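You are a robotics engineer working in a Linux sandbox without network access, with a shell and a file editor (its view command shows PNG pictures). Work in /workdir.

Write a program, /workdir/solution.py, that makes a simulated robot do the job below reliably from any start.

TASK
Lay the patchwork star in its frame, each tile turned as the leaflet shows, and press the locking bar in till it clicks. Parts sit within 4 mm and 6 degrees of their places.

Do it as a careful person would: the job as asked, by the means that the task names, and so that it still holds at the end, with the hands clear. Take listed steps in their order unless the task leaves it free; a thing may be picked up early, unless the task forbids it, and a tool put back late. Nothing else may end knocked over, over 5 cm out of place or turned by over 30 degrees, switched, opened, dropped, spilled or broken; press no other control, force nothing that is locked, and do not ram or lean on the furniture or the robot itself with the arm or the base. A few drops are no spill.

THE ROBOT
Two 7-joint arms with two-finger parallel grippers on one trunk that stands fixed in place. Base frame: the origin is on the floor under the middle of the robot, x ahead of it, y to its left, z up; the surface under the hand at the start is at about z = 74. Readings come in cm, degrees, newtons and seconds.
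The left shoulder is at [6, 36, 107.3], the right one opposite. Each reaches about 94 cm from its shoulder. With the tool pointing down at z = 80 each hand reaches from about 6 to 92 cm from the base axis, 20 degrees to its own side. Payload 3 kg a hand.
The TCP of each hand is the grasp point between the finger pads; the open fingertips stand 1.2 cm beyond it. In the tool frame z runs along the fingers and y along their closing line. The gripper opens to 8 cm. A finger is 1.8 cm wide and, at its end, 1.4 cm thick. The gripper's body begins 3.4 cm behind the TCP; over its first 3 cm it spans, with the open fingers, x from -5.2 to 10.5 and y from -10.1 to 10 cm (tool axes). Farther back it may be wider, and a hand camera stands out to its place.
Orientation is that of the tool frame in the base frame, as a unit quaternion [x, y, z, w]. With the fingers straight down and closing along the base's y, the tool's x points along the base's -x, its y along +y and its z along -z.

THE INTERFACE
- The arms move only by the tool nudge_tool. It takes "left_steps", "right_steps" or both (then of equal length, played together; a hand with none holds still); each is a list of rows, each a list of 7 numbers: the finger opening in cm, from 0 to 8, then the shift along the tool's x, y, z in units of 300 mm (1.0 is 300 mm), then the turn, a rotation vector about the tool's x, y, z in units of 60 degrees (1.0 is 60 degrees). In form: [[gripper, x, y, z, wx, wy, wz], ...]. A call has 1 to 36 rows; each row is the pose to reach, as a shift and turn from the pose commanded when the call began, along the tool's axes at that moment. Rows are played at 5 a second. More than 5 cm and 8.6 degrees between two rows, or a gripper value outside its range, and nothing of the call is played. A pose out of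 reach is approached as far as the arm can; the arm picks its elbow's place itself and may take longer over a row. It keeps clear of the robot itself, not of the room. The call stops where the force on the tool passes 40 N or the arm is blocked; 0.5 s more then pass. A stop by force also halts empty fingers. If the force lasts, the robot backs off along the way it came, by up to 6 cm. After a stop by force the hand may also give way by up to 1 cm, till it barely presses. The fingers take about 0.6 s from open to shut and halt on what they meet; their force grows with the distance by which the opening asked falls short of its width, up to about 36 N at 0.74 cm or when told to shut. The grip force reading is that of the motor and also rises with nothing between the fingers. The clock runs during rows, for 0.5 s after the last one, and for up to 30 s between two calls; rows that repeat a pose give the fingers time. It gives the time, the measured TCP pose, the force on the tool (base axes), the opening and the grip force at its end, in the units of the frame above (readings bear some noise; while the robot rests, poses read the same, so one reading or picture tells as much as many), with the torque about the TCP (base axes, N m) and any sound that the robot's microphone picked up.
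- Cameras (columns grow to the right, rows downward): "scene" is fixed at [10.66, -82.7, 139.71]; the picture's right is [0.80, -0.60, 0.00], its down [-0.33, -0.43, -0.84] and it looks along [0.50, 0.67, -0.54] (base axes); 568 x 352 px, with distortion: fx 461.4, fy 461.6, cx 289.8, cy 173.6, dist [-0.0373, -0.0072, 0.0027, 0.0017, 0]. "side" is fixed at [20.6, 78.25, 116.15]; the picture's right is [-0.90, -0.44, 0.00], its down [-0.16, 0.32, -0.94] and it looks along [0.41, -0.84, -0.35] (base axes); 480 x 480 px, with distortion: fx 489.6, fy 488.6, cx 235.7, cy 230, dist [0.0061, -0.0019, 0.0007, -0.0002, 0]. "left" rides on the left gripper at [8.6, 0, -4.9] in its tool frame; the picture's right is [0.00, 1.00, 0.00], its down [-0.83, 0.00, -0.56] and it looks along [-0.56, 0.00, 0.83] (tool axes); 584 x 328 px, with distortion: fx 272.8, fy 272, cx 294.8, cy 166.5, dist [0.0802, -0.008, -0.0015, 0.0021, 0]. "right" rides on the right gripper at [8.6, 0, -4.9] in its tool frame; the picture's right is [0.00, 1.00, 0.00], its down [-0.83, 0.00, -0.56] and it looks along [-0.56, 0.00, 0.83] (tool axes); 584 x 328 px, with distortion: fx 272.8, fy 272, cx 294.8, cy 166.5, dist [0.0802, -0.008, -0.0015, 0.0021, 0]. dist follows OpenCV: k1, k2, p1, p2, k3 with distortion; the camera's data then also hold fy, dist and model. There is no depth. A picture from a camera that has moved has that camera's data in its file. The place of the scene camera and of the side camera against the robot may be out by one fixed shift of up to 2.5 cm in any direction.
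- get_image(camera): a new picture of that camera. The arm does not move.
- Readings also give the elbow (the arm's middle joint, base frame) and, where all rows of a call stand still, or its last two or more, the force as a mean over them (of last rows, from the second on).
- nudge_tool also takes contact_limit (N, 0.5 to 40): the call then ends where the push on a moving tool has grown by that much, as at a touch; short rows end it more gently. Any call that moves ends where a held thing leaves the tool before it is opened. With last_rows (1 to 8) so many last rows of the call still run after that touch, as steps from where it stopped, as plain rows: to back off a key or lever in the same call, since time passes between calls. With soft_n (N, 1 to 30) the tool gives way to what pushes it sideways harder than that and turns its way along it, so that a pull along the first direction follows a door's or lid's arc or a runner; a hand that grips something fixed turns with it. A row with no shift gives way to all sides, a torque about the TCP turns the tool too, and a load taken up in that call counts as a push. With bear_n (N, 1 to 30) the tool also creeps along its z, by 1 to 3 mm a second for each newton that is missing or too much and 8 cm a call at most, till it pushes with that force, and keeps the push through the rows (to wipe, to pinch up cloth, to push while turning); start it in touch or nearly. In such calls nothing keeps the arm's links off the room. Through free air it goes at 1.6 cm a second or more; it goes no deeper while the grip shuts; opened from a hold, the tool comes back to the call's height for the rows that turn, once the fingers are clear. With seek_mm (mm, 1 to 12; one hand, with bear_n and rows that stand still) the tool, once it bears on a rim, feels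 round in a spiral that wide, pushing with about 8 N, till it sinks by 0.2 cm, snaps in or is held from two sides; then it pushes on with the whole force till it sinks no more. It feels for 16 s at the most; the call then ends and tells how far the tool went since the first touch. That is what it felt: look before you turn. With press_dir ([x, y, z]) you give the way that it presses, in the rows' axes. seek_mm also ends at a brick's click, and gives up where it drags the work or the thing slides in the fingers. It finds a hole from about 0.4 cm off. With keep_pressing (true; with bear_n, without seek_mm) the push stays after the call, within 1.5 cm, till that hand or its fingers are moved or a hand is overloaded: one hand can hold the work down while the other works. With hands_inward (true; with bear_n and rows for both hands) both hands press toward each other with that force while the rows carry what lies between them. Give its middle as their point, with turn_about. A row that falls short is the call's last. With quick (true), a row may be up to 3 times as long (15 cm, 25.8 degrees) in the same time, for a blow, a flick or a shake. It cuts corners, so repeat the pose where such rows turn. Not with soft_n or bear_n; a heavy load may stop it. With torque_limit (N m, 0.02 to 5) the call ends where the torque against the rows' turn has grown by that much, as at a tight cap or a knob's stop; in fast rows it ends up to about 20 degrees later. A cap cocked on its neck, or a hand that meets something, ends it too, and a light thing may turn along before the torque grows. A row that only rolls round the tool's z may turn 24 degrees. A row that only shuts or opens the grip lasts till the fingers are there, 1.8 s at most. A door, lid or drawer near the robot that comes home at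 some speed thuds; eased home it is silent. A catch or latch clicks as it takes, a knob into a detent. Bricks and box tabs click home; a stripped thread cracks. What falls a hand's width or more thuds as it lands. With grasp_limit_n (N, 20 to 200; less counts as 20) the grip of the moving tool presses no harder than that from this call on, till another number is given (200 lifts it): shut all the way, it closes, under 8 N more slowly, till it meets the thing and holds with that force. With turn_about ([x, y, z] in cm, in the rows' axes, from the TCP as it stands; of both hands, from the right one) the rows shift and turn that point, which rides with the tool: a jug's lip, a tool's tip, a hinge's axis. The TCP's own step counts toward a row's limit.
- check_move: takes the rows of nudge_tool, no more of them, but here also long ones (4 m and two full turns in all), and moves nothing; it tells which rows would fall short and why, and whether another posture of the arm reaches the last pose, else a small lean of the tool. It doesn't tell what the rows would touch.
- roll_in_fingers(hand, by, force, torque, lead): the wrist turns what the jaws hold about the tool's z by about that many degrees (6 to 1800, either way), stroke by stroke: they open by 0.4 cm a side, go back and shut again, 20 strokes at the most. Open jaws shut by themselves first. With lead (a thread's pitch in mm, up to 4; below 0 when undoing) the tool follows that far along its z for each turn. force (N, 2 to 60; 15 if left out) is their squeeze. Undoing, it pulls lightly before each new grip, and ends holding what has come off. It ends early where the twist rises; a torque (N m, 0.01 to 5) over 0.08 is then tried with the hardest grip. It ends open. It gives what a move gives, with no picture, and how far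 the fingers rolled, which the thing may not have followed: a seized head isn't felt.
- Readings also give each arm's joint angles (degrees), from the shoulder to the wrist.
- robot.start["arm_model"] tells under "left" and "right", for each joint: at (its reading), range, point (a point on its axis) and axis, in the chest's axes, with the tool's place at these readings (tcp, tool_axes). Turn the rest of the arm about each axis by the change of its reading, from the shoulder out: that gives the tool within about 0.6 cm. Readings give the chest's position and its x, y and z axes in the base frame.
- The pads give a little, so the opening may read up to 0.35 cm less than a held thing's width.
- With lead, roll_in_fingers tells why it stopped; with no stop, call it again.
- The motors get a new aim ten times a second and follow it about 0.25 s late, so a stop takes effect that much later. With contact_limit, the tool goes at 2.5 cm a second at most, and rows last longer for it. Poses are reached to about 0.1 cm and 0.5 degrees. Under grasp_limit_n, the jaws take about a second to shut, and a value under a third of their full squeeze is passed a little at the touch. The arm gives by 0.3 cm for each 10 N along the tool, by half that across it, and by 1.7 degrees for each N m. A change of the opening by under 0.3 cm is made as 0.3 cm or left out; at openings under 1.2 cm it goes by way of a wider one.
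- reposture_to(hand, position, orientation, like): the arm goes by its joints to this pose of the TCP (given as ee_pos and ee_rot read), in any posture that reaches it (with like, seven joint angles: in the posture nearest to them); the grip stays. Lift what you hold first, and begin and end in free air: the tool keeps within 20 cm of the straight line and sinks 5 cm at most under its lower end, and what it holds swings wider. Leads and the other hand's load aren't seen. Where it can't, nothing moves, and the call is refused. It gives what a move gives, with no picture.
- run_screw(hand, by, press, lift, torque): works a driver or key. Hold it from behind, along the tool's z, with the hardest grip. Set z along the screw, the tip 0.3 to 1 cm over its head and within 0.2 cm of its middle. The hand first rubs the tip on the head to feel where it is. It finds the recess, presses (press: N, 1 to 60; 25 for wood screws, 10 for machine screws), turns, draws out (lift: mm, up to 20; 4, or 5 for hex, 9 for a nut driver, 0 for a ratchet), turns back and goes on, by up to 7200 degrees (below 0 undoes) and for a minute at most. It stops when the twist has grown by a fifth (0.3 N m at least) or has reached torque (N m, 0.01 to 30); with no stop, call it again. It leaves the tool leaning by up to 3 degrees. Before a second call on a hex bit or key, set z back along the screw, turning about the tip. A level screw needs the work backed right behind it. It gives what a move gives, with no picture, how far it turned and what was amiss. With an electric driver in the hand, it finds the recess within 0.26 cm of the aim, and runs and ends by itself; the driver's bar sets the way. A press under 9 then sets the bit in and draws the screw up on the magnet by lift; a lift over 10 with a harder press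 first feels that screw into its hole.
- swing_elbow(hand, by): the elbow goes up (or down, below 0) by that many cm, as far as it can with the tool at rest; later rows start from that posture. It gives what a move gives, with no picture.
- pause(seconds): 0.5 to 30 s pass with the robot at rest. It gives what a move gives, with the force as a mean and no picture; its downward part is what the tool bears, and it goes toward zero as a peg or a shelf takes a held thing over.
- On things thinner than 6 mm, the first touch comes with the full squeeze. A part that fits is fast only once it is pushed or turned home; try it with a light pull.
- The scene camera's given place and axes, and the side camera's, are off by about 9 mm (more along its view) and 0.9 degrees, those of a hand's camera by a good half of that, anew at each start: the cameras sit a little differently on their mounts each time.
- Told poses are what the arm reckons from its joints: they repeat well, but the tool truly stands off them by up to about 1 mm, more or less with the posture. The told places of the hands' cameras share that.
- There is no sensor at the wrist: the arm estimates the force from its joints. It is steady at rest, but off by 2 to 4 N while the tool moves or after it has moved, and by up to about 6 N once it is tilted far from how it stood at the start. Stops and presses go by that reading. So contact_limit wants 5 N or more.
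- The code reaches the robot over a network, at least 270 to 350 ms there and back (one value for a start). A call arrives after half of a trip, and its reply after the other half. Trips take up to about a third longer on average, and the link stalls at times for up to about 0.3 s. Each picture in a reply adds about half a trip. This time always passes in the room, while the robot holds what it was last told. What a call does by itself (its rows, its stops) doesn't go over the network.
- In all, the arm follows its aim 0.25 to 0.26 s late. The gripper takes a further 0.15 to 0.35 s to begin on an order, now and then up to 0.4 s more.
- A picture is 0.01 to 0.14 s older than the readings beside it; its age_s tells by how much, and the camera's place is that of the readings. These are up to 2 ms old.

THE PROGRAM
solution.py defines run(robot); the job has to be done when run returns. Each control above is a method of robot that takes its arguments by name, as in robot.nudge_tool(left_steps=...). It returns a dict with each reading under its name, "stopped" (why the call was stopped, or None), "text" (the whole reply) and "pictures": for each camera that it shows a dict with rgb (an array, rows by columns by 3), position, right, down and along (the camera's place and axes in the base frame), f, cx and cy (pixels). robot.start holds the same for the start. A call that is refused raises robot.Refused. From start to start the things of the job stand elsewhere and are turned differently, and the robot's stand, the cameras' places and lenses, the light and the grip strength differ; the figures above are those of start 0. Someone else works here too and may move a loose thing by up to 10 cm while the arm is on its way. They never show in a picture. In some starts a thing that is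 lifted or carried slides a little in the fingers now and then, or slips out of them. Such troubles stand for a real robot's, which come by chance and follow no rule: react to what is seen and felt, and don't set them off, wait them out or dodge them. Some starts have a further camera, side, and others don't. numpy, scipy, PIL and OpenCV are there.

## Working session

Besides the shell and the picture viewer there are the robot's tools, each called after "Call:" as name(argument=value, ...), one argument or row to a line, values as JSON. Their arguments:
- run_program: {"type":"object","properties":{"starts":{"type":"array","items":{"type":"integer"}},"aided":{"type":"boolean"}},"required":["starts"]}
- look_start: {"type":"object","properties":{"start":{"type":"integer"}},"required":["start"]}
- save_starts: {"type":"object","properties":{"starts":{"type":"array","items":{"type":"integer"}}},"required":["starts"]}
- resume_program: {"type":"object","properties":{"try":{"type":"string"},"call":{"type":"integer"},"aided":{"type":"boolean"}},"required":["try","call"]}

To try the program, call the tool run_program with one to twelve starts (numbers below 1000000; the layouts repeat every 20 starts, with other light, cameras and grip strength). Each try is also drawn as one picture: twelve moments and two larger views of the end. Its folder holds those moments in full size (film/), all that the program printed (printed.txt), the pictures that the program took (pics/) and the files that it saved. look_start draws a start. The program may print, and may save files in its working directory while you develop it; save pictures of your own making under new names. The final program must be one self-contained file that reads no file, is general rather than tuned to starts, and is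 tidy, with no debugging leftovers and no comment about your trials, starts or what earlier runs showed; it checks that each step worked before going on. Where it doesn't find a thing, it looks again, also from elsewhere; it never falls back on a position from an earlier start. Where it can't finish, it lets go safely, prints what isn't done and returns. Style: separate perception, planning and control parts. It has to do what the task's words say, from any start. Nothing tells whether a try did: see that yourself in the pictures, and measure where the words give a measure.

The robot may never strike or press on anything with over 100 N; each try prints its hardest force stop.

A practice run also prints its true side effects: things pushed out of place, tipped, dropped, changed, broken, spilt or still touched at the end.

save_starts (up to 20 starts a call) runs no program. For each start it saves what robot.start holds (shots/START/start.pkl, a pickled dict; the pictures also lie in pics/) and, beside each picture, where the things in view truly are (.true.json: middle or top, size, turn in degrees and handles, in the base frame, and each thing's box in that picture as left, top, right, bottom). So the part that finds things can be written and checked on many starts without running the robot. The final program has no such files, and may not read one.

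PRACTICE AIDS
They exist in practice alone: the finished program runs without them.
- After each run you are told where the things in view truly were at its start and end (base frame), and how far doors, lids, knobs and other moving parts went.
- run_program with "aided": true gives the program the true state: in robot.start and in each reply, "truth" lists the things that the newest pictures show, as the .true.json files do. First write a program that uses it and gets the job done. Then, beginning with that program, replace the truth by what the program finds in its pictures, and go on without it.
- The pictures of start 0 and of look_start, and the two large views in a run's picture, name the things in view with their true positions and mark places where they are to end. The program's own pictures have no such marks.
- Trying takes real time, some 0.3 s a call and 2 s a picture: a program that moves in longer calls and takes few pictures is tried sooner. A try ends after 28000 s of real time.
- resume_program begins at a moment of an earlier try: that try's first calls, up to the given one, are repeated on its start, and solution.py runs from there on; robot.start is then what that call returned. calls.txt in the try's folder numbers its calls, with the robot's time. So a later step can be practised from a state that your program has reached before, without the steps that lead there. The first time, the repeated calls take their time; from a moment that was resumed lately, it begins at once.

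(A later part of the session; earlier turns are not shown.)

```bash
cd /workdir; cat dev/src/72_workplace.py dev/src/74_tile_layer.py
```

```text
# =============================================================================
# Control: moving about and looking round
# =============================================================================
SURVEY_HEIGHT = 30.0   # over the table; the fingers then pass above everything on it
SURVEY_STOPS = ((46, 12), (70, 16), (70, 42), (52, 40))
SEARCH_SHIFTS = ((0, 0), (-6, 7), (5, -7))
PARKING = (45, 45)
TOUCH = 10.0           # N; a move that isn't meant to meet anything ends at this push
DRAG_FORCE = 5.0
CARRYING_PACE = 2.5
CALIBRATION_VIEWS = ((0, -20, 22), (90, 12, 19), (0, 12, 19), (-90, 15, 19), (-170, 20, 21))


class Setback(Exception):
    """A step didn't work; the hand is empty and the step can be planned anew."""


class Lost(Setback):
    """A thing is not at hand, and the whole table has to be searched."""


class Tries:
    """The grips that were tried, so that others come first while the thing still lies there."""

    def __init__(self):
        self.tried = []

    def add(self, pick):
        self.tried.append((pick.side, pick.thing.pose, pick.grip))

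    def count(self, pick):
        return sum(side == pick.side and is_near(p, pick.thing.pose, 1.5, 10.0) and is_near(grip, pick.grip, 0.1, 5.0)
                   for side, p, grip in self.tried)


class Workplace:
    """Both arms and what they know of the scene."""

    def __init__(self, robot):
        self.arms = {side: Arm(robot, side) for side in OUTWARD}
        self.reaches = {side: arm.reach for side, arm in self.arms.items()}
        self.scene = Scene()
        self.tries = Tries()
        self.dragged_from = []
        self.searches = 0

    def overhead(self, side, place, lean=0.0):
        return tool_down((place[0], OUTWARD[side] * place[1], self.scene.table_z + SURVEY_HEIGHT), 0, lean)

    def is_parked(self, side):
        return separation(self.arms[side].aim, self.overhead(side, PARKING))[0] < 2.0

    def travel(self, arm, goal, opening=None, load=(), room=None, pace=ROW_LENGTH):
        """Take the hand, and the boxes that it carries, through free air; tells whether it got there."""
        hand = Solids(hand_boxes(max(arm.opening, opening or 0.0)) + list(load))
        clearances = (CARRY_CLEARANCE, CLEARANCE) if load else (CLEARANCE,)
        path = find_route(arm.reach, hand, room or self.scene.room(), arm.aim, goal, clearances)
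        return path is not None and arm.can_follow(path) and arm.fly(path, pace, opening)

    def park(self, side, room=None):
        arm, goal = self.arms[side], self.overhead(side, PARKING)
        if self.is_parked(side) or self.travel(arm, goal, WIDE_OPEN, room=room):
            return
        arm.fly([shift(x=-3.0, y=3.0 * OUTWARD[side], z=8.0) @ arm.aim], pace=2.0)
        if not self.travel(arm, goal, WIDE_OPEN, room=room):
            arm.reposture(goal)

    @staticmethod
    def other(side):
        return "right" if side == "left" else "left"

    def use(self, side):
        """The arm of one side, with the other one out of its way."""
        self.park(self.other(side))
        return self.arms[side]

    def use_nearer(self, point):
        return self.use(min(self.arms, key=lambda side: np.linalg.norm(point - self.reaches[side].shoulder)))

    def withdraw(self):
        """Set down whatever a hand still holds, and take both hands away."""
        for side, arm in self.arms.items():
            if arm.gap > arm.opening + 0.3:
                arm.follow([shift(z=self.scene.table_z - arm.aim[2, 3]) @ arm.aim], pace=0.5, contact_limit=TOUCH)
                arm.set_jaws(min(arm.gap + 1.0, WIDE_OPEN))
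                arm.rise(4.0)
            self.park(side)

    def approach(self, picks):
        """Bring a hand to hover over the first of the picks that it gets to."""
        for pick in picks[:8]:
            self.tries.add(pick)
            if self.travel(self.use(pick.side), pick.hover, pick.opening):
                return pick
        raise Setback("the hand didn't get there")

    def look_at(self, arm, target, distance, leans=(12, 0, -12, -25), yaws=None):
        """A view of a point, turning the hand as little as it can; None if there is no way to get one."""
        if yaws is None:
            now = yaw_of(arm.aim @ turn(Y, 180))
            yaws = [now + turned for turned in (0, 30, -30, 60, -60, 90, -90, 135, -135)]
        poses = viewing_poses(arm.reach, self.scene.room(), target, distance, yaws, leans)
        for goal in itertools.islice(poses, 3):
            if self.travel(arm, goal, WIDE_OPEN):
                return arm.look()
        return None

    def overview(self, aside=(0, 0)):
        """Pictures of the whole table from both hands."""
        views = []
        for side in sorted(self.arms, key=self.is_parked):
            arm = self.use(side)
            for stop in SURVEY_STOPS:
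                if self.travel(arm, self.overhead(side, np.add(stop, aside), 15), WIDE_OPEN):
                    views.append(arm.look())
        return views

    def calibration_views(self, side):
        """Close views, from all round, of the thickest group of tiles on this arm's side."""
        arm = self.use(side)
        places = np.array([tile.pose[:3, 3] for tile in self.scene.loose])
        if not len(places):
            return []
        comfortable = np.array([58.0, 22.0 * OUTWARD[side], 0.0])
        grid = [comfortable + (x, y, self.scene.tile_top_z) for x in range(-6, 13, 3) for y in range(-12, 13, 3)]
        target = max(grid, key=lambda spot: ramp(np.linalg.norm(places - spot, axis=1), 14, 8).sum()
                     - 0.08 * np.linalg.norm((spot - comfortable)[:2]))
        views = [self.look_at(arm, target, distance, (lean, lean - 15, lean - 30),
                              [arm.reach.heading(target) + OUTWARD[side] * roll])
                 for roll, lean, distance in CALIBRATION_VIEWS]
        return [view for view in views if view is not None]

    def survey(self):
        """Find everything, and calibrate the hands' cameras on the tiles."""
        scene, views = self.scene, []
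        for aside in SEARCH_SHIFTS:
            views += self.overview(aside)
            if scene.find_fixtures(views):
                break
        if scene.frame is None:
            raise Setback("the frame was not found")
        scene.find_tiles(views, [])
        close = [view for side in sorted(self.arms, key=self.is_parked) for view in self.calibration_views(side)]
        scene.find_tiles(views + close, [arm.camera for arm in self.arms.values()])
        confirmed = scene.find_fixtures(views) and scene.track_frame(views + close)
        scene.find_bar(views)
        scene.find_rests(views)
        if not confirmed:
            self.search()

    def search(self):
        """Look over the whole table again, each time from other places."""
        scene, views = self.scene, self.overview(SEARCH_SHIFTS[self.searches % len(SEARCH_SHIFTS)])
        self.searches += 1
        scene.find_frame(views)
        scene.find_tiles(views, [])
        scene.find_bar(views)

    def find_frame(self, arm, load=()):
        """Look for the frame from high up, past what the hand carries; tells whether it was found."""
        middle, views = self.scene.frame[:3, 3], []
        for aside in (8.0, -8.0):
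            if self.travel(arm, viewing_pose(middle + aside * Y, 38.0, 0, 5), load=load, pace=CARRYING_PACE):
                views.append(arm.look())
                for box in load:
                    views[-1].hide(box.moved(views[-1].tool), 0.5)
        return self.scene.find_frame(views)

    def confirm_frame(self, arm, views):
        if not self.scene.track_frame(views):
            self.find_frame(arm)

    def drag(self, things):
        """Draw one of some things that can't be gripped into the open, with shut fingers on its top."""
        for drag in itertools.islice(plan_drags(self.scene, self.reaches, things, self.dragged_from), 6):
            arm = self.use(drag.side)
            if self.travel(arm, shift(z=2.5) @ drag.tool, 0.0):
                arm.follow([drag.tool], pace=0.4, contact_limit=TOUCH)
                arm.bear(DRAG_FORCE)
                arm.bear(DRAG_FORCE, drag.way, contact_limit=1.5 * TOUCH)
                arm.rise(3.0)
                self.dragged_from.append(drag.thing.pose)
                drag.thing.pose = shift(*drag.way) @ drag.thing.pose
                return drag.thing
        raise Lost("no way was found to get hold of it")


# =============================================================================
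# Control: laying the tiles
# =============================================================================
TILE_SQUEEZE = 3.5     # the opening asked for when a tile is gripped
MOST_TILE_MOVES, MOST_SEARCHES = 90, 15


class TileLayer:
    def __init__(self, workplace):
        self.place, self.scene = workplace, workplace.scene

    def lay_all(self):
        """Lay the whole pattern, row by row; tells whether it is seen to be complete."""
        for _ in range(MOST_TILE_MOVES):
            cell = next((cell for cell in CELLS if cell not in self.scene.laid), None)
            if cell is not None:
                self.work_at(cell)
            elif self.recount():
                return True
            if self.place.searches >= MOST_SEARCHES:
                break
        return False

    def work_at(self, cell):
        """Move one tile for the sake of a cell; unless that fills it, see how things stand."""
        scene, lost = self.scene, False
        try:
            self.bring_tile(cell)
        except Setback as setback:
            print(f"{cell}: {setback}")
            lost = isinstance(setback, Lost)
        if cell in scene.laid:
            return
        if lost or scene.lacks_tiles():
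            self.check_cell(cell)
            if cell in scene.laid:
                return
            self.place.search()
            self.look_round(scene.frame[:3, 3])
        # A missing tile may lie on the laid ones, and make those look out of place.
        if not scene.lacks_tiles() or self.place.searches % 3 == 0:
            self.recount()

    def recount(self):
        """Tells whether the laid tiles are all in place; if not, those from the first flaw on count as loose."""
        flawed = self.review()
        if flawed:
            self.scene.take_back(flawed[0])
            self.look_round(self.scene.frame[:3, 3])
        return not flawed

    def review(self):
        """Look over the laid tiles; gives the cells whose tile is no longer as the leaflet shows it."""
        scene, middle, cells = self.scene, self.scene.frame[:3, 3], [c for c in CELLS if c in self.scene.laid]
        if not cells:
            return []
        arm = self.place.use_nearer(middle)
        view = self.place.look_at(arm, middle, 27.0, (20, 10, 0))
        if view is None:
            return []
        self.place.confirm_frame(arm, [view])
        for cell in cells:
            match = print_match(view, cell.kind, scene.frame @ scene.laid[cell]) or 0
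            if match < 0.65 and not scene.is_covered(cell, view):
                del scene.laid[cell]
                self.check_cell(cell, arm)
        return [cell for cell in cells if cell not in scene.laid]

    def check_cell(self, cell, arm=None):
        """Look into a cell; gives the pose in the frame of the tile that belongs there, if it is about there."""
        scene, seat = self.scene, cell.pose(LAY_PITCH)
        middle = apply(scene.frame, seat[:3, 3])
        arm = arm or self.place.use_nearer(middle)
        view = self.place.look_at(arm, middle, 17.0)
        if view is None:
            return None
        self.place.confirm_frame(arm, [view])
        found = scene.measure_laid(view, cell, seat)
        if found is not None and is_home(cell, found):
            scene.add_laid(cell, found)
        return found

    def choose(self, cell, tiles):
        """Ways to take one of the tiles, the best first."""
        scene, reaches = self.scene, self.place.reaches

        def cost(pick):
            return (pick.cost + 20 * self.place.tries.count(pick) + 0.5 * self.place.is_parked(pick.side)
                    - 3 * is_near_frame(scene, pick.thing) + np.linalg.norm((pick.tool - scene.frame)[:2, 3]) / 100)

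        picks = direct_picks(scene, reaches, cell, [tile for tile in tiles if tile.kind == cell.kind])
        if min(map(cost, picks), default=99) > 8:
            picks += makeshift_picks(scene, reaches, tiles)
        if not picks:
            picks = makeshift_picks(scene, reaches, neighbours_of(scene, tiles))
        return sorted(picks, key=cost)

    def bring_tile(self, cell):
        """Take a tile, and lay it in the cell or else put it where it is easier to take."""
        scene = self.scene
        tiles = tiles_in_the_way(scene, cell) or [tile for tile in scene.loose if tile.kind == cell.kind]
        picks = self.choose(cell, tiles)
        if not picks:
            self.look_round(self.place.drag(tiles).pose[:3, 3])
            return
        pick = self.place.approach(picks)
        arm, kind = self.place.arms[pick.side], pick.thing.kind
        held = self.take(arm, pick)
        wanted = kind == cell.kind and not tiles_in_the_way(scene, cell)
        direct = wanted and plan_laying(scene, scene.room(), arm.reach, cell, held) is not None
        if direct and self.lay(arm, cell, held):
            return
        self.set_aside(arm, kind, self.inspect(arm, kind, held)[0], cell if wanted and not direct else None)
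        if direct:
            raise Lost("something kept the tile out of its cell")

    def take(self, arm, pick):
        """Look, grip and lift; gives the tile's pose in the tool."""
        scene, tile = self.scene, pick.thing
        self.grip(arm, pick)
        held = inverse(arm.aim) @ tile.pose
        scene.loose.remove(tile)
        arm.rise(lift_for(scene, tile))
        return self.inspect(arm, tile.kind, held)[0]

    def grip(self, arm, pick):
        scene, tile = self.scene, pick.thing
        place = tile.pose[:3, 3]
        scene.update_tiles(arm.look(), place, 9.0)
        if tile not in scene.loose:
            self.look_round(place, arm)
            raise Setback("the tile was not where it had been seen")
        if not pick.assess(scene.room(without=tile), arm.reach) or not arm.fly([pick.hover], opening=pick.opening):
            raise Setback("seen from near, the grip had no room")
        arm.follow([pick.tool], pace=0.5, contact_limit=TOUCH)
        if separation(arm.aim, pick.tool)[0] < 0.55:
            arm.set_jaws(TILE_SQUEEZE)
            if self.is_holding(arm):
                return
        arm.set_jaws(pick.opening)
        arm.fly([pick.hover], pace=1.0)
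        self.look_round(place, arm)
        raise Setback("the fingers didn't get hold of the tile")

    @staticmethod
    def is_holding(arm):
        return arm.opening == TILE_SQUEEZE and TILE_SQUEEZE + 0.35 < arm.gap < 6.6

    def check_hold(self, arm):
        if not self.is_holding(arm):
            below = arm.aim[:3, 3] * (1, 1, 0) + self.scene.tile_top_z * Z
            arm.rise(3.0)
            self.look_round(below, arm)
            raise Setback("the tile slipped out of the fingers")

    def inspect(self, arm, kind, held):
        """The held tile's pose in the tool as the camera sees it now, and that view without the tile."""
        self.check_hold(arm)
        view = arm.look()
        seen = measure_held(view, kind, held)
        held = held if seen is None else seen
        view.hide(Box(view.tool @ held, TILE_HALF), 0.2)
        return held, view

    def look_round(self, point, arm=None):
        view = self.place.look_at(arm or self.place.use_nearer(point), point, 26.0)
        if view is not None:
            self.scene.update_tiles(view, point, 15.0)

    def lay(self, arm, cell, held):
        """Put the held tile in its cell; False, with the tile still held, if that can't be done."""
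        scene, just_found = self.scene, False
        for attempt in range(4):
            laying = plan_laying(scene, scene.room(), arm.reach, cell, held)
            if laying is None or not self.place.travel(arm, laying.above, load=[Box(held, TILE_HALF)]):
                break
            held, view = self.inspect(arm, cell.kind, held)
            if scene.track_frame([view]) or just_found:
                laying = plan_laying(scene, scene.room(), arm.reach, cell, held, 0.12 * attempt)
                if laying is not None and self.lower(arm, laying):
                    self.release(arm)
                    self.push_home(arm, cell, laying)
                    return True
            just_found = self.place.find_frame(arm, [Box(held, TILE_HALF)])
        self.check_hold(arm)
        return False

    def lower(self, arm, laying):
        """Bring the tile down beside its neighbour and slide it up to that; False if it met something."""
        low, beside, down = laying.lowering
        arm.fly([laying.above], pace=1.0)
        reached = arm.follow([low], pace=0.5, contact_limit=TOUCH)
        if reached or separation(arm.aim, low)[0] < 0.15:
            arm.follow([beside], pace=0.3, contact_limit=TOUCH)
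            arm.follow([shift(z=down[2, 3] - arm.aim[2, 3]) @ arm.aim], pace=0.3, contact_limit=TOUCH)
        self.check_hold(arm)
        if arm.measured[2, 3] - down[2, 3] < 0.3 and separation(arm.aim, down)[0] < 0.5:
            return True
        arm.rise(laying.above[2, 3] - arm.aim[2, 3], pace=0.7)
        return False

    @staticmethod
    def release(arm, rise=2.2):
        arm.set_jaws(max(arm.gap + 0.7, RELEASE_OPENING))
        arm.rise(rise, pace=0.8)

    def push(self, arm, pusher, run_up):
        """Come down before a tile with shut fingers, push it to the pusher's pose and draw off."""
        frame = self.scene.frame
        before = along_frame(frame, x=-run_up) @ pusher
        arm.fly([shift(z=2.0) @ before], pace=2.0, opening=0.0)
        if arm.follow([before], pace=0.5, rest=0, contact_limit=TOUCH):
            arm.follow([pusher], pace=0.4, rest=2, contact_limit=TOUCH)
        drawn = along_frame(frame, x=-0.4) @ arm.aim
        arm.fly([drawn, shift(z=3.0) @ drawn], pace=1.0)

    def push_home(self, arm, cell, laying):
        """Push the tile into its cell, and look whether it lies there."""
        scene = self.scene
        in_frame, run_up = inverse(scene.frame) @ laying.pusher, laying.run_up
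        for further in (0.0, 0.1, 0.25):
            if further and not self.place.travel(arm, scene.frame @ shift(x=-run_up, z=3.0) @ in_frame, 0.0):
                break
            self.push(arm, scene.frame @ shift(x=further) @ in_frame, run_up)
            if self.check_cell(cell, arm) is None or cell in scene.laid:
                break
        if cell not in scene.laid:
            raise Lost("the tile was not seen in its cell")

    def set_aside(self, arm, kind, held, cell):
        scene = self.scene
        plans = plan_setting_aside(scene, self.place.reaches, arm.side, arm.aim, held, kind, cell)
        for down in itertools.islice(plans, 6):
            above = shift(z=max(arm.aim[2, 3] - down[2, 3], 3.0)) @ down
            if self.place.travel(arm, above, load=[Box(held, TILE_HALF)]):
                arm.follow([down], pace=0.5, contact_limit=TOUCH)
                self.check_hold(arm)
                if arm.aim[2, 3] - down[2, 3] < 0.6:
                    break
                arm.fly([above], pace=1.0)
            self.check_hold(arm)
        else:
            arm.follow([shift(z=-6.0) @ arm.aim], pace=0.5, contact_limit=TOUCH)
        rest = arm.aim @ held
        self.release(arm, rise=4.0)
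        middle = rest[:3, 3] * (1, 1, 0) + (scene.ground(rest[:3, 3]) or scene.frame[2, 3]) * Z + TILE_HALF[2] * Z
        scene.loose.append(Tile(kind, level_pose(middle, yaw_of(rest))))
```

```bash
cd /workdir; cat dev/src/76_bar_fitter.py dev/src/90_run.py; cat dev/lib.py; cat dev/t60.py dev/t62.py; cat dev/x13.py; cat dev/debug.py dev/tail.py
```

```text
# =============================================================================
# Control: fitting the locking bar
# =============================================================================
BAR_SQUEEZE = 0.6
BAR_TRACKING = np.array([0.2, 0.2, 0.005, 0.02, 0.02, 0.5])
FRAME_AT_HOLE = np.array([0.3, 0.3, 0.02, 0.05, 0.05, 0.08])
FEELING_FORCE, FEELING_WIDTH_MM = 7.0, 6
PEGS_SUNK = PEG_LENGTH - 0.03   # the bar's height over its seat below which the pegs are in their holes
PRESSES = ((0.0, 25.0), (0.0, 38.0), (PEG_X, 38.0), (-PEG_X, 38.0), (0.0, 55.0))   # where on the bar, how hard
MOST_BAR_MOVES = 24
ARM_GIVE = 0.03        # cm for each newton


class BarFitter:
    def __init__(self, workplace):
        self.place, self.scene = workplace, workplace.scene
        self.clicked = False
        self.rubs = self.presses = 0

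    def lock(self):
        """Fit the bar and press it home; tells whether it clicked and sits in its place."""
        for attempt in range(MOST_BAR_MOVES):
            try:
                self.find()
                seated = is_in_slot(self.scene) and not high_pegs(self.scene)
                if seated and (self.clicked or self.presses >= 2):
                    return self.clicked
                if seated:
                    self.press()
                elif is_in_slot(self.scene) and self.rubs < 2:
                    self.rub(high_pegs(self.scene)[0])
                else:
                    self.rubs = self.presses = 0
                    arm, held = self.take()
                    self.clicked = False
                    self.fit(arm, held)
            except Setback as setback:
                print(f"the locking bar: {setback}")
                if isinstance(setback, Lost) or attempt % 4 == 3:
                    self.place.search()
        return False

    def find(self):
        """Look at the bar from near, from both sides and from above."""
        scene, place = self.scene, self.place
        if scene.bar is None:
            raise Lost("it was not in sight")
        middle, axis = scene.bar.pose[:3, 3], scene.bar.pose[:3, 0]
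        arm = place.use_nearer(middle)
        heading = arm.reach.heading(middle)
        along = heading + wrap(bearing(axis) - heading, 180)
        views = [place.look_at(arm, middle, distance, leans, along + across + np.array([0, 25, -25, 45, -45]))
                 for across, distance, leans in ((-90, 17, (-8, 5)), (0, 21, (25, 10, -10)), (90, 17, (-8, 5)))]
        views = [view for view in views if view is not None]
        if len(views) < 2 or not scene.find_bar(views, *window(middle, 24.0)):
            raise Lost("it was not where it had been seen")
        if separation(scene.bar.pose, bar_seats(scene.frame)[0])[0] < 3.0:
            place.confirm_frame(arm, views)

    def take(self):
        """Get the bar into a hand by its top; gives that arm and the bar's pose in its tool."""
        scene, reaches = self.scene, self.place.reaches
        picks = upright_picks(scene, reaches) + passing_picks(scene, reaches)
        if not picks and is_in_slot(scene):
            raise Setback("it stands too low in its slot to be gripped")
        if not picks:
            self.place.drag([scene.bar])
            raise Setback("it had to be drawn into the open first")
        pick = self.place.approach(sorted(picks, key=lambda p: p.cost + 20 * self.place.tries.count(p)))
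        arm = self.place.arms[pick.side]
        held = self.grip(arm, pick)
        arm.rise(lift_for(scene, scene.bar))
        scene.bar = None
        self.check_hold(arm, held)
        return (arm, held) if holds_by_top(held) else self.hand_over(arm, held)

    def grip(self, arm, pick):
        scene, view = self.scene, arm.look()
        fit = fit_bar([view], scene.bar.pose, BAR_TRACKING, (0.3, 0.12), scene.bar_screens())
        if not confirms_bar(view, fit):
            raise Setback("it was not under the hand")
        scene.bar.pose = fit.pose
        arm.fly([pick.hover], opening=pick.opening)
        arm.follow([pick.tool], pace=0.4, contact_limit=TOUCH)
        if separation(arm.aim, pick.tool)[0] < 0.3:
            arm.set_jaws(BAR_SQUEEZE)
            if self.is_holding(arm):
                return between_fingers(inverse(arm.aim) @ fit.pose)
        arm.set_jaws(pick.opening)
        arm.fly([pick.hover], pace=1.0)
        raise Setback("the fingers didn't get hold of it")

    @staticmethod
    def is_holding(arm):
        return arm.opening == BAR_SQUEEZE and BAR_SQUEEZE + 0.5 < arm.gap < 2.1

    def check_hold(self, arm, held):
        if not self.is_holding(arm):
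            self.let_go(arm, held)
            raise Setback("it slipped out of the fingers")

    def let_go(self, arm, held):
        bar = arm.aim @ held
        place = (*bar[:2, 3], min(bar[2, 3], self.scene.tile_top_z))
        self.scene.bar = Bar(level_pose(place, bearing(bar[:3, 0])))
        arm.set_jaws(BAR_OPENING)
        arm.rise(3.5)

    def carry(self, arm, held, goal):
        arrived = self.place.travel(arm, goal, load=Bar(held).boxes(), pace=CARRYING_PACE)
        self.check_hold(arm, held)
        return arrived

    def put_down(self, arm, held):
        """Lay the bar on a free spot, to take it anew from there."""
        for down in itertools.islice(plan_bar_rests(self.scene, arm.reach, arm.aim, held), 6):
            if self.carry(arm, held, shift(z=3.0) @ down):
                break
        arm.follow([shift(z=self.scene.table_z - arm.aim[2, 3]) @ arm.aim], pace=0.5, contact_limit=TOUCH)
        self.let_go(arm, held)

    def hand_over(self, giver, held):
        """Present the bar to the other hand, which takes it by its top."""
        scene, place = self.scene, self.place
        taker = place.arms[place.other(giver.side)]
        grip = grip_beside(inverse(held))[0]
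        for p in plan_handovers(scene, place.reaches, giver.side, taker.side, held, grip)[:8]:
            hindrance = taker.hindrance(taker.reach.line(taker.aim, p @ grip))
            if (hindrance and "other arm" not in hindrance) or not self.carry(giver, held, p @ inverse(held)):
                continue
            if self.take_over(taker, giver, held, grip):
                giver.set_jaws(BAR_OPENING)
                giver.fly([giver.aim @ shift(z=-5)], pace=1.0)
                place.park(giver.side, scene.room(more=self.boxes(taker, inverse(grip))))
                self.check_hold(taker, inverse(grip))
                return taker, inverse(grip)
            place.park(taker.side, scene.room(more=self.boxes(giver, held)))
            self.check_hold(giver, held)
        self.put_down(giver, held)
        raise Setback("the hands didn't meet")

    @staticmethod
    def boxes(arm, held):
        """A hand and the bar in it, where they are now."""
        return [box.moved(arm.aim) for box in hand_boxes(arm.gap) + Bar(held).boxes()]

    def take_over(self, taker, giver, held, grip):
        """Grip the bar that the other hand presents; tells whether that worked."""
        p, room = giver.measured @ held, self.scene.room(more=self.boxes(giver, held))
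        hover = p @ grip @ shift(z=-HOVER)
        if not (self.place.travel(taker, hover @ shift(z=-4), BAR_OPENING, room=room)
                and taker.can_follow([hover, p @ grip]) and taker.fly([hover])):
            return False
        view = taker.look()
        fit = fit_presented_bar(view, p, giver.measured, giver.gap)
        if not confirms_bar(view, fit):
            return False
        tool = fit.pose @ grip
        taker.fly([tool @ shift(z=-2)])
        for deeper in (0.0, 0.3):
            if not taker.follow([tool @ shift(z=deeper)], pace=0.4, contact_limit=TOUCH):
                break
            taker.set_jaws(BAR_SQUEEZE)
            if self.is_holding(taker):
                return True
            taker.set_jaws(BAR_OPENING)
        taker.fly([hover], pace=1.0)
        return False

    def fit(self, arm, held):
        """Stand the held bar in the frame with its pegs in their holes."""
        scene, just_found = self.scene, False
        for attempt in range(4):
            down = plan_fitting(scene.frame, arm.reach, held)
            if down is None or not self.carry(arm, held, along_frame(scene.frame, x=-2.3, z=2.0) @ down):
                break
            view = arm.look()
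            held = measure_held_bar(view, held)
            view.hide(Box(view.tool @ held, BAR_HALF), 0.1)
            if scene.track_frame([view], FRAME_AT_HOLE) or just_found:
                down = plan_fitting(scene.frame, arm.reach, held)
                if down is not None and self.insert(arm, held, down, PEGS_SUNK + 0.06 * attempt):
                    self.let_go(arm, held)
                    return
            just_found = self.place.find_frame(arm, Bar(held).boxes())
        self.put_down(arm, held)
        raise Setback("the pegs didn't find their holes")

    def insert(self, arm, held, down, sunk):
        """Set the pegs on their holes, and feel round unless they sink in; if they stay out, raise the bar."""
        arm.fly([shift(z=2.0) @ down, shift(z=PEG_LENGTH + 0.5) @ down], pace=1.0)
        for feeling in ({}, {"seek_mm": FEELING_WIDTH_MM}):
            self.check_hold(arm, held)
            arm.bear(FEELING_FORCE, **feeling)
            if arm.measured[2, 3] - down[2, 3] < sunk:
                return True
        arm.rise(2.0)
        return False

    @contextlib.contextmanager
    def fingers_over(self, along):
        """Bring shut fingers over a place of the bar in its slot; then raise them, and note a click."""
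        arm = self.place.use_nearer(self.scene.bar.pose[:3, 3])
        tool = plan_press(self.scene.frame, arm.reach, along)
        if not self.place.travel(arm, shift(z=2.5) @ tool, 0.0):
            raise Setback("the hand didn't get over it")
        arm.sounds.clear()
        yield arm, tool
        arm.rise(tool[2, 3] + 3.0 - arm.aim[2, 3])
        self.clicked |= any(word in sound for sound in arm.sounds for word in ("snap", "click"))

    def rub(self, along):
        """Work a peg that stands on the rim of its hole into it."""
        self.rubs += 1
        with self.fingers_over(along) as (arm, tool):
            arm.follow([shift(z=PEG_LENGTH + 0.6) @ tool], pace=0.5)
            arm.bear(FEELING_FORCE, seek_mm=FEELING_WIDTH_MM)

    def press(self):
        """Press on the bar, harder each time, till it clicks."""
        self.presses += 1
        for along, force in PRESSES:
            with self.fingers_over(along) as (arm, tool):
                arm.follow([shift(z=0.6) @ tool], pace=0.5, rest=0)
                arm.follow([shift(z=-ARM_GIVE * force) @ tool], pace=0.15, rest=3)
            if self.clicked:
                return


# =============================================================================
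# The job
# =============================================================================
def run(robot):
    place, locked = Workplace(robot), False
    try:
        place.survey()
        layer = TileLayer(place)
        if layer.lay_all():
            locked = BarFitter(place).lock()
            layer.review()
    except Exception as trouble:
        print(f"The work was broken off: {trouble!r}")
    place.withdraw()
    undone = [f"{cell} is not in its place" for cell in CELLS if cell not in place.scene.laid]
    undone += [] if locked else ["the locking bar has not clicked home"]
    print("Not done: " + "; ".join(undone) + "." if undone else "The star is laid and the bar has clicked home.")
import glob,os,pickle,json,sys,time
_src=''.join(open(f).read() for f in sorted(glob.glob('/workdir/dev/src/*.py')))
open('/tmp/_all.py','w').write(_src)
exec(compile(_src,'/tmp/_all.py','exec'))
np.set_printoptions(precision=2,suppress=True,linewidth=200)
def truth(s):
    T={}
    for f in glob.glob(f'/workdir/shots/{s%20}/pics/*.true.json'):
        for t in json.load(open(f))['things']: T[tuple(t['centre'])]=t
    return list(T.values())
def xviews(run):
    cams={'left':Camera(),'right':Camera()}
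    return cams,[(c,View(p,cams[c],8.0)) for c,p,_ in pickle.load(open(run+'/pics.pkl','rb')) if c in cams]
def canvas(v,sc=2):
    im=np.clip(v.rgb[:,:,::-1],0,255).astype(np.uint8).copy(); im[v.free==0]//=2
    return cv2.resize(im,None,fx=sc,fy=sc,interpolation=cv2.INTER_CUBIC)
def line(im,v,a,b,col,sc=2):
    u=(v.project(np.array([a,b]))+0.5)*sc-0.5
    if abs(u).max()<5000: cv2.line(im,tuple((u[0]*16).astype(int).tolist()),tuple((u[1]*16).astype(int).tolist()),col,1,cv2.LINE_AA,4)
def drawbox(im,v,b,col=(0,255,0),sc=2,top=False):
    c=b.corners()
    for i in range(8):
        for k in(1,2,4):
            if not i&k and (not top or i&1): line(im,v,c[i],c[i|k],col,sc)
def sheet(ims,name='sheet',cols=2,flip=True):
    ims=[i[::-1,::-1] if flip else i for i in ims]
    while len(ims)%cols: ims.append(ims[0]*0)
    cv2.imwrite(f'/workdir/view/{name}.png',np.vstack([np.hstack(ims[i:i+cols]) for i in range(0,len(ims),cols)]))
def stream(run):
    out=[]
    with open(run+'/pics.pk','rb') as f:
        while True:
            try: out.append(pickle.load(f))
            except EOFError: return out
def views(run,corrected=True,only=None):
    cams={'left':Camera(),'right':Camera()}; S=stream(run)
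    if corrected:
        for c,p,g,k in S: cams[c].correction=k
    V=[]
    for i,(c,p,g,k) in enumerate(S):
        V.append(View(p,cams[c],g) if only is None or i in only or i<18 else None)
    return cams,V
def survey(s): return views(f'/workdir/runs/{6+s//10:03d}_start{s}',False)
def scene_views(s):
    SC=pickle.load(open('/workdir/dev/scenes.pkl','rb'))[s]; cams,V=survey(s)
    for k in cams: cams[k].correction=SC['cams'][k]
    return SC,V
def states(run):
    out=[]
    with open(run+'/states.pk','rb') as f:
        while True:
            try: out.append(pickle.load(f))
            except EOFError: return out
def scene_of(S):
    sc=Scene(); B=lambda b:b and Box(*b)
    sc.table_z,sc.frame,sc.leaflet,sc.mat,sc.tray=S['tz'],S['frame'],S['leaflet'],B(S['mat']),B(S['tray'])
    sc.bar=None if S['bar'] is None else Bar(S['bar']); sc.rests=[B(r) for r in S['rests']]
    sc.loose=[Tile(*t) for t in S['loose']]; sc.laid={CELLS[i]:p for i,p in S['laid']}
    return sc
def ps(p): return 'None' if p is None else '(%.2f %.2f %.2f y%.1f t%.1f)'%(*p[:3,3],yaw_of(p),tilt_of(p))
def bar_looks(run):
    """triples of picture numbers before each find_bar"""
    L=open(run+'/log.txt').read().split('\n'); L=L[[i for i,l in enumerate(L) if l.startswith('lock')][0]:]; pics=[]; out=[]
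    for l in L:
        if ' pic ' in l: pics.append(int(l.split()[2]))
        elif l.startswith('find_bar'):
            if 2<=len(pics)<=3: out.append((pics,l))
            pics=[]
        elif not l.startswith('  #'): pics=[]
    return out
def surveys(n=8):
    """(name, uncalibrated views, cams, true-ish frame)"""
    for f in sorted(glob.glob('/tmp/surv_*.pk')):
        S,st=pickle.load(open(f,'rb')); cams={'left':Camera(),'right':Camera()}
        name=f[10:-3]
        if name=='020_start39': continue
        fr=level_pose((67.3,-9,75.8),0) if name=='022_start32' else st['frame']
        yield name,[View(p,cams[c],g) for c,p,g,k in S[:n]],cams,fr
    SC=pickle.load(open('/workdir/dev/scenes.pkl','rb'))
    for s in range(20):
        cams,V=survey(s)
        yield 'old%d'%s,V[:n],cams,SC[s]['frame']

from PIL import Image
def load(f):
    j=json.load(open(f[:-4]+'.json')); j['rgb']=np.array(Image.open(f).convert('RGB')); return j
def clean(run):
    """a clean build's try: (scene after the survey, cameras, {call: view maker})"""
    run='/workdir/runs/'+run
    fs=sorted(glob.glob(run+'/pics/*.png'),key=lambda f:int(os.path.basename(f).split('_')[0]))
    fs=[f for f in fs if not os.path.basename(f).startswith('000')]
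    calls=[int(l.split()[0]) for l in open(run+'/calls.txt') if 'get_image' in l]
    assert len(calls)==len(fs),(len(calls),len(fs))
    cams={'left':Camera(),'right':Camera()}
    mk=lambda f,gap=8.0: View(load(f),cams[f[:-4].split('_')[-1]],gap)
    cache='/tmp/clean_%s.pk'%os.path.basename(run)
    if os.path.exists(cache): sc,c=pickle.load(open(cache,'rb')); cams.update(c)
    else:
        V=[mk(f) for f in fs[:8]]; sc=Scene(); sc.find_fixtures(V); sc.find_tiles(V,[])
        close=[mk(f) for f in fs[8:18]]; sc.find_tiles(V+close,list(cams.values())); sc.find_fixtures(V); sc.track_frame(V+close); sc.find_bar(V); sc.find_rests(V)
        pickle.dump((sc,cams),open(cache,'wb'))
    return sc,cams,{c:(lambda gap=8.0,f=f:mk(f,gap)) for c,f in zip(calls,fs)}
exec(open('/workdir/dev/lib.py').read())
from PIL import Image
def load(f):
    j=json.load(open(f[:-4]+'.json')); j['rgb']=np.array(Image.open(f).convert('RGB')); return j
ims=[]
for run in sorted(glob.glob('/workdir/runs/%s*'%sys.argv[1])):
    fs=sorted(glob.glob(run+'/pics/*.png'),key=lambda f:int(os.path.basename(f).split('_')[0]))
    im=cv2.imread(fs[-1])[::-1,::-1][:, 132:452].copy()
    cv2.putText(im,run.split('_')[-1],(4,320),0,0.6,(0,255,0),2); ims.append(im)
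sheet(ims,cols=4,flip=False)
print(load(fs[-1]).keys())
exec(open('/workdir/dev/lib.py').read())
from PIL import Image
def load(f):
    j=json.load(open(f[:-4]+'.json')); j['rgb']=np.array(Image.open(f).convert('RGB')); return j
ims=[]
for run in sorted(glob.glob('/workdir/runs/%s*'%sys.argv[1])):
    fs=sorted(glob.glob(run+'/pics/*.png'),key=lambda f:int(os.path.basename(f).split('_')[0]))
    cam=Camera()
    for f in fs[-4:][::-1]:
        v=View(load(f),cam,8.0)
        if v.eye[2]>95: break
    sc=Scene(); fr=spot_frame([v],SEARCH_XS,SEARCH_YS,75.8)
    # the camera's seat from the sixteen prints taken as one plate, then the frame against it
    def plate(view,p):
        E=[]
        for c in CELLS:
            q=c.pose(4.43)
            if c.kind!='plain': E+=[Edge(apply(q,e.start),apply(q,e.end),q[:3,:3]@e.inward,e.likeness) for e in tile_edges(c.kind)(view,p@q)[4:]]
        return E
    fr=max((fit_edges([v],shift(x,y)@fr,plate,np.array([2,2,1,1,1,5.]),(1.0,0.5,0.25,0.12)) for x in(-.7,0,.7) for y in (-.7,0,.7)),key=Fit.hits).pose
    for k in range(2):
        bl=[Box(fr@c.pose(),TILE_HALF) for c in CELLS]+[Bar(bar_seats(fr)[0]).box()]
        fr=fit_frame([v],fr,np.array([.3,.3,.15,.3,.3,1.]),(0.25,0.1),bl).pose
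    lev=level_pose((*fr[:2,3],75.8),yaw_of(fr)); cam.correction=inverse(v.told)@lev@inverse(fr)@v.told; sc.frame=lev
    off=[];yaws=[]
    for c in CELLS:
        p=sc.measure_laid(v,c,c.pose(4.43)); off.append((np.nan,)*2 if p is None else (p-c.pose())[:2,3]); yaws.append(0 if p is None else abs(wrap(yaw_of(p)-c.yaw)))
    off=np.array(off); r=np.hypot(*off.T); k=np.nanargmax(r)
    print(run.split('_')[-1],'unseen',np.isnan(r).sum(),'max %.2f'%r[k],k,off[k],'yaw %.1f'%max(yaws),flush=True)
def run(robot):
    S=SS[0]; place=_restore(robot,S); sc=place.scene
    layer=TileLayer(place)
    print(layer.lay_all()); print(BarFitter(place).lock()); print(layer.review()); place.withdraw()
# ---- dev only: logging
import pickle as _pk, time as _tm
_LOG=open('log.txt','w'); _PICS=open('pics.pk','wb'); _N=[0,0]
np.set_printoptions(precision=2,suppress=True,linewidth=220)
def log(*a): _LOG.write(' '.join(map(str,a))+'\n'); _LOG.flush()
def ps(p): return 'None' if p is None else '(%.2f %.2f %.2f y%.1f t%.1f)'%(*p[:3,3],yaw_of(p),tilt_of(p))
def ts(p): return '(%.2f %.2f %.2f y%.0f t%.0f)'%(*p[:3,3],yaw_of(p@turn(Y,180)),180-tilt_of(p))
class _Spy:
    def __init__(s,r): s.r=r; s.start=r.start; s.Refused=r.Refused
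    def __getattr__(s,k):
        f=getattr(s.r,k)
        def g(**kw):
            _N[1]+=1; o=f(**kw)
            if k=='check_move' and any('short' in x for x in o): log('  #%d check'%_N[1],o['text'][:400].replace('\n',' | '))
            return o
        return g
_look=Arm.look
def _look2(self):
    picture=self.robot.get_image(camera=self.side)['pictures'][self.side]
    _pk.dump((self.side,picture,self.gap,self.camera.correction),_PICS); _PICS.flush()
    log('  #%d pic %d'%(_N[1],_N[0]),self.side); _N[0]+=1
    return View(picture,self.camera,self.gap)
Arm.look=_look2
_follow=Arm.follow
def _follow2(self,waypoints,*a,**k):
    goal=waypoints[-1]; r=_follow(self,waypoints,*a,**k); R=self.readings; m=self.measured
    log('  #%d %.0fs'%(_N[1],R['clock']),self.side[0],ts(goal),'e',m[:3,3]-goal[:3,3],'%.1f'%separation(m,goal)[1],'F',self.force,'gap %.2f/%.1f'%(self.gap,self.opening),'q7 %.0f/%.0f'%(R[self.side+'_joint angles'][6],self.reach.posture(m)[1]),(R['stopped'] or '')[:110],R.get('heard',''))
    return r
Arm.follow=_follow2
def _wrap(owner,name,before=None,after=None):
    f=getattr(owner,name) if owner else globals()[name]
    def g(*a,**k):
        if before: log(name,before(*a,**k))
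        r=f(*a,**k)
        if after: log(name,'->',after(r,*a,**k))
        return r
    setattr(owner,name,g) if owner else globals().__setitem__(name,g)
def _dump(sc): return 'tz %.2f frame %s leaflet %s bar %s\n'%(sc.table_z,ps(sc.frame),ps(sc.leaflet),ps(sc.bar and sc.bar.pose))+' '.join(t.kind[:3]+ps(t.pose) for t in sc.loose)
def _held(p): return 'None' if p is None else '%s z-axis %s x-axis %s'%(p[:3,3],p[:3,2],p[:3,0])
_wrap(Workplace,'survey',after=lambda r,s:_dump(s.scene))
_wrap(Workplace,'search',after=lambda r,s,*a,**k:_dump(s.scene))
_wrap(Workplace,'travel',after=None)
_wrap(TileLayer,'bring_tile',before=lambda s,c:'======== %s'%c)
_wrap(Workplace,'approach',after=lambda p,*a:'%s %s %s cost %.1f open %.1f grip %s'%(p.side,getattr(p.thing,'kind','bar'),ps(p.thing.pose),p.cost,p.opening,p.grip[:3,3]))
_wrap(Scene,'find_bar',after=lambda r,s,*a:'%s %s'%(r,s.bar and _held(s.bar.pose)))
_wrap(TileLayer,'set_aside',before=lambda *a:'')
_wrap(Scene,'update_tiles',after=lambda r,s,v,c,rad:' '.join(t.kind[:3]+ps(t.pose) for t in s.loose if np.linalg.norm((t.pose[:3,3]-c)[:2])<rad+4))
_wrap(None,'measure_held',after=lambda r,v,k,e:_held(r)+' was '+_held(e))
_wrap(Scene,'track_frame',after=lambda r,s,*v:'%s %s'%(r,ps(s.frame)))
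_wrap(Scene,'measure_laid',after=lambda r,s,v,c,e:'None' if r is None else 'off %s %.1f'%((r-c.pose())[:2,3],wrap(yaw_of(r)-c.yaw)))
_print=print
def print(*a): log('PRINT',*a); _print(*a)
def _b(b): return None if b is None else (b.pose,b.half)
def _state(place,**more):
    sc=place.scene
    return dict(tz=sc.table_z,frame=sc.frame,leaflet=sc.leaflet,mat=_b(sc.mat),tray=_b(sc.tray),bar=sc.bar and sc.bar.pose,rests=[_b(r) for r in sc.rests],
        loose=[(t.kind,t.pose) for t in sc.loose],laid=[(CELLS.index(c),p) for c,p in sc.laid.items()],
        arms={k:(a.aim,a.opening,a.camera.correction,a.camera.greys) for k,a in place.arms.items()},**more)
_ST=open('states.pk','wb')
def _save(place,what,**more):
    _pk.dump((_N[1],what,_state(place,**more)),_ST); _ST.flush(); return 'STATE #%d'%_N[1]
def _restore(robot,S):
    place=Workplace(robot); sc=place.scene; B=lambda b:b and Box(*b)
    sc.table_z,sc.frame,sc.leaflet,sc.mat,sc.tray=S['tz'],S['frame'],S['leaflet'],B(S['mat']),B(S['tray'])
    sc.bar=None if S['bar'] is None else Bar(S['bar']); sc.rests=[B(r) for r in S['rests']]
    sc.loose=[Tile(*t) for t in S['loose']]; sc.laid={CELLS[i]:p for i,p in S['laid']}
    for k,a in place.arms.items(): a.aim,a.opening,a.camera.correction,a.camera.greys=S['arms'][k]
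    return place
_wrap(TileLayer,'work_at',before=lambda s,c:_save(s.place,'fill',cell=CELLS.index(c)))
_wrap(BarFitter,'lock',before=lambda s:_save(s.place,'lock'))
_wrap(BarFitter,'fit',before=lambda s,a,h:_save(s.place,'fit',side=a.side,held=h)+' '+_held(h))
_wrap(BarFitter,'press',before=lambda s:_save(s.place,'press'))
_wrap(BarFitter,'find',after=lambda r,s:'pegs %s %s'%tuple(peg_offsets(s.scene)))
_wrap(BarFitter,'insert',before=lambda s,a,h,d,w:ts(d),after=lambda r,*a:r)
_wrap(BarFitter,'put_down',before=lambda *a:'')
_wrap(Workplace,'drag',before=lambda *a:'')
_wrap(None,'measure_held_bar',after=lambda r,v,e:_held(r))
_wrap(None,'fit_presented_bar',after=lambda r,v,e,*b:'%d %.2f %s %s'%(r.hits(),r.support(),(inverse(e)@r.pose)[:3,3],turn_between(e,r.pose)))
_wrap(BarFitter,'rub',before=lambda s,a:a)
_wrap(TileLayer,'review',after=lambda r,s:[str(c) for c in r])
def print(*a):
    import traceback
    log('PRINT',*a); _print(*a)
    if 'broken off' in str(a[0]): log(traceback.format_exc())
_wrap(Workplace,'find_frame',after=lambda r,s,*a:'%s %s'%(r,ps(s.scene.frame)))
_run=run
def run(robot):
    try: _run(_Spy(robot))
    except Exception:
        import traceback; log(traceback.format_exc()); _print('EXC',traceback.format_exc()[-300:])
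```

```bash
cd /workdir; ls runs | tail -30; python3 dev/t60.py 028; python3 dev/t62.py 028; cat runs/027_start97/printed.txt | head -40; wc -l runs/027_start97/calls.txt
```

```text
026_start87
026_start88
026_start89
026_start90
026_start91
026_start94
027_start100
027_start113
027_start116
027_start119
027_start120
027_start92
027_start93
027_start95
027_start96
027_start97
027_start98
027_start99
028_start100
028_start101
028_start102
028_start103
028_start104
028_start105
028_start106
028_start107
028_start108
028_start109
028_start110
028_start97
dict_keys(['position', 'right', 'down', 'along', 'f', 'cx', 'cy', 'fy', 'dist', 'model', 'age_s', 'rgb'])
start100 unseen 0 max 0.19 6 [-0.05  0.18] yaw 0.8
start101 unseen 0 max 0.27 7 [0.08 0.26] yaw 0.9
start102 unseen 0 max 0.32 15 [0.22 0.23] yaw 0.5
start103 unseen 0 max 0.26 7 [0.05 0.25] yaw 0.4
start104 unseen 0 max 0.32 7 [0.15 0.28] yaw 0.4
start105 unseen 0 max 0.25 7 [0.04 0.25] yaw 0.3
start106 unseen 0 max 0.23 15 [0.22 0.06] yaw 0.6
start107 unseen 0 max 0.26 14 [0.1  0.24] yaw 0.4
start108 unseen 0 max 0.23 7 [0.04 0.22] yaw 0.7
start109 unseen 0 max 0.25 11 [0.02 0.25] yaw 1.0
start110 unseen 0 max 0.30 11 [0.14 0.27] yaw 0.3
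start97 unseen 0 max 0.26 13 [0.22 0.14] yaw 0.9
the pinwheel tile of row 3, place 3: the tile was not where it had been seen
the pinwheel tile of row 3, place 3: no way was found to get hold of it
the pinwheel tile of row 3, place 3: no way was found to get hold of it
the pinwheel tile of row 3, place 3: no way was found to get hold of it
the pinwheel tile of row 3, place 3: no way was found to get hold of it
the pinwheel tile of row 3, place 3: no way was found to get hold of it
the pinwheel tile of row 3, place 3: no way was found to get hold of it
the pinwheel tile of row 3, place 3: no way was found to get hold of it
the pinwheel tile of row 3, place 3: no way was found to get hold of it
the pinwheel tile of row 3, place 3: no way was found to get hold of it
the pinwheel tile of row 3, place 3: no way was found to get hold of it
the pinwheel tile of row 3, place 3: no way was found to get hold of it
the pinwheel tile of row 3, place 3: no way was found to get hold of it
the pinwheel tile of row 3, place 3: no way was found to get hold of it
the pinwheel tile of row 3, place 3: no way was found to get hold of it
the pinwheel tile of row 3, place 3: no way was found to get hold of it
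Not done: the pinwheel tile of row 3, place 3 is not in its place; the star tile of row 3, place 4 is not in its place; the plain tile of row 4, place 1 is not in its place; the star tile of row 4, place 2 is not in its place; the star tile of row 4, place 3 is not in its place; the plain tile of row 4, place 4 is not in its place; the locking bar has not clicked home.
960 runs/027_start97/calls.txt
```

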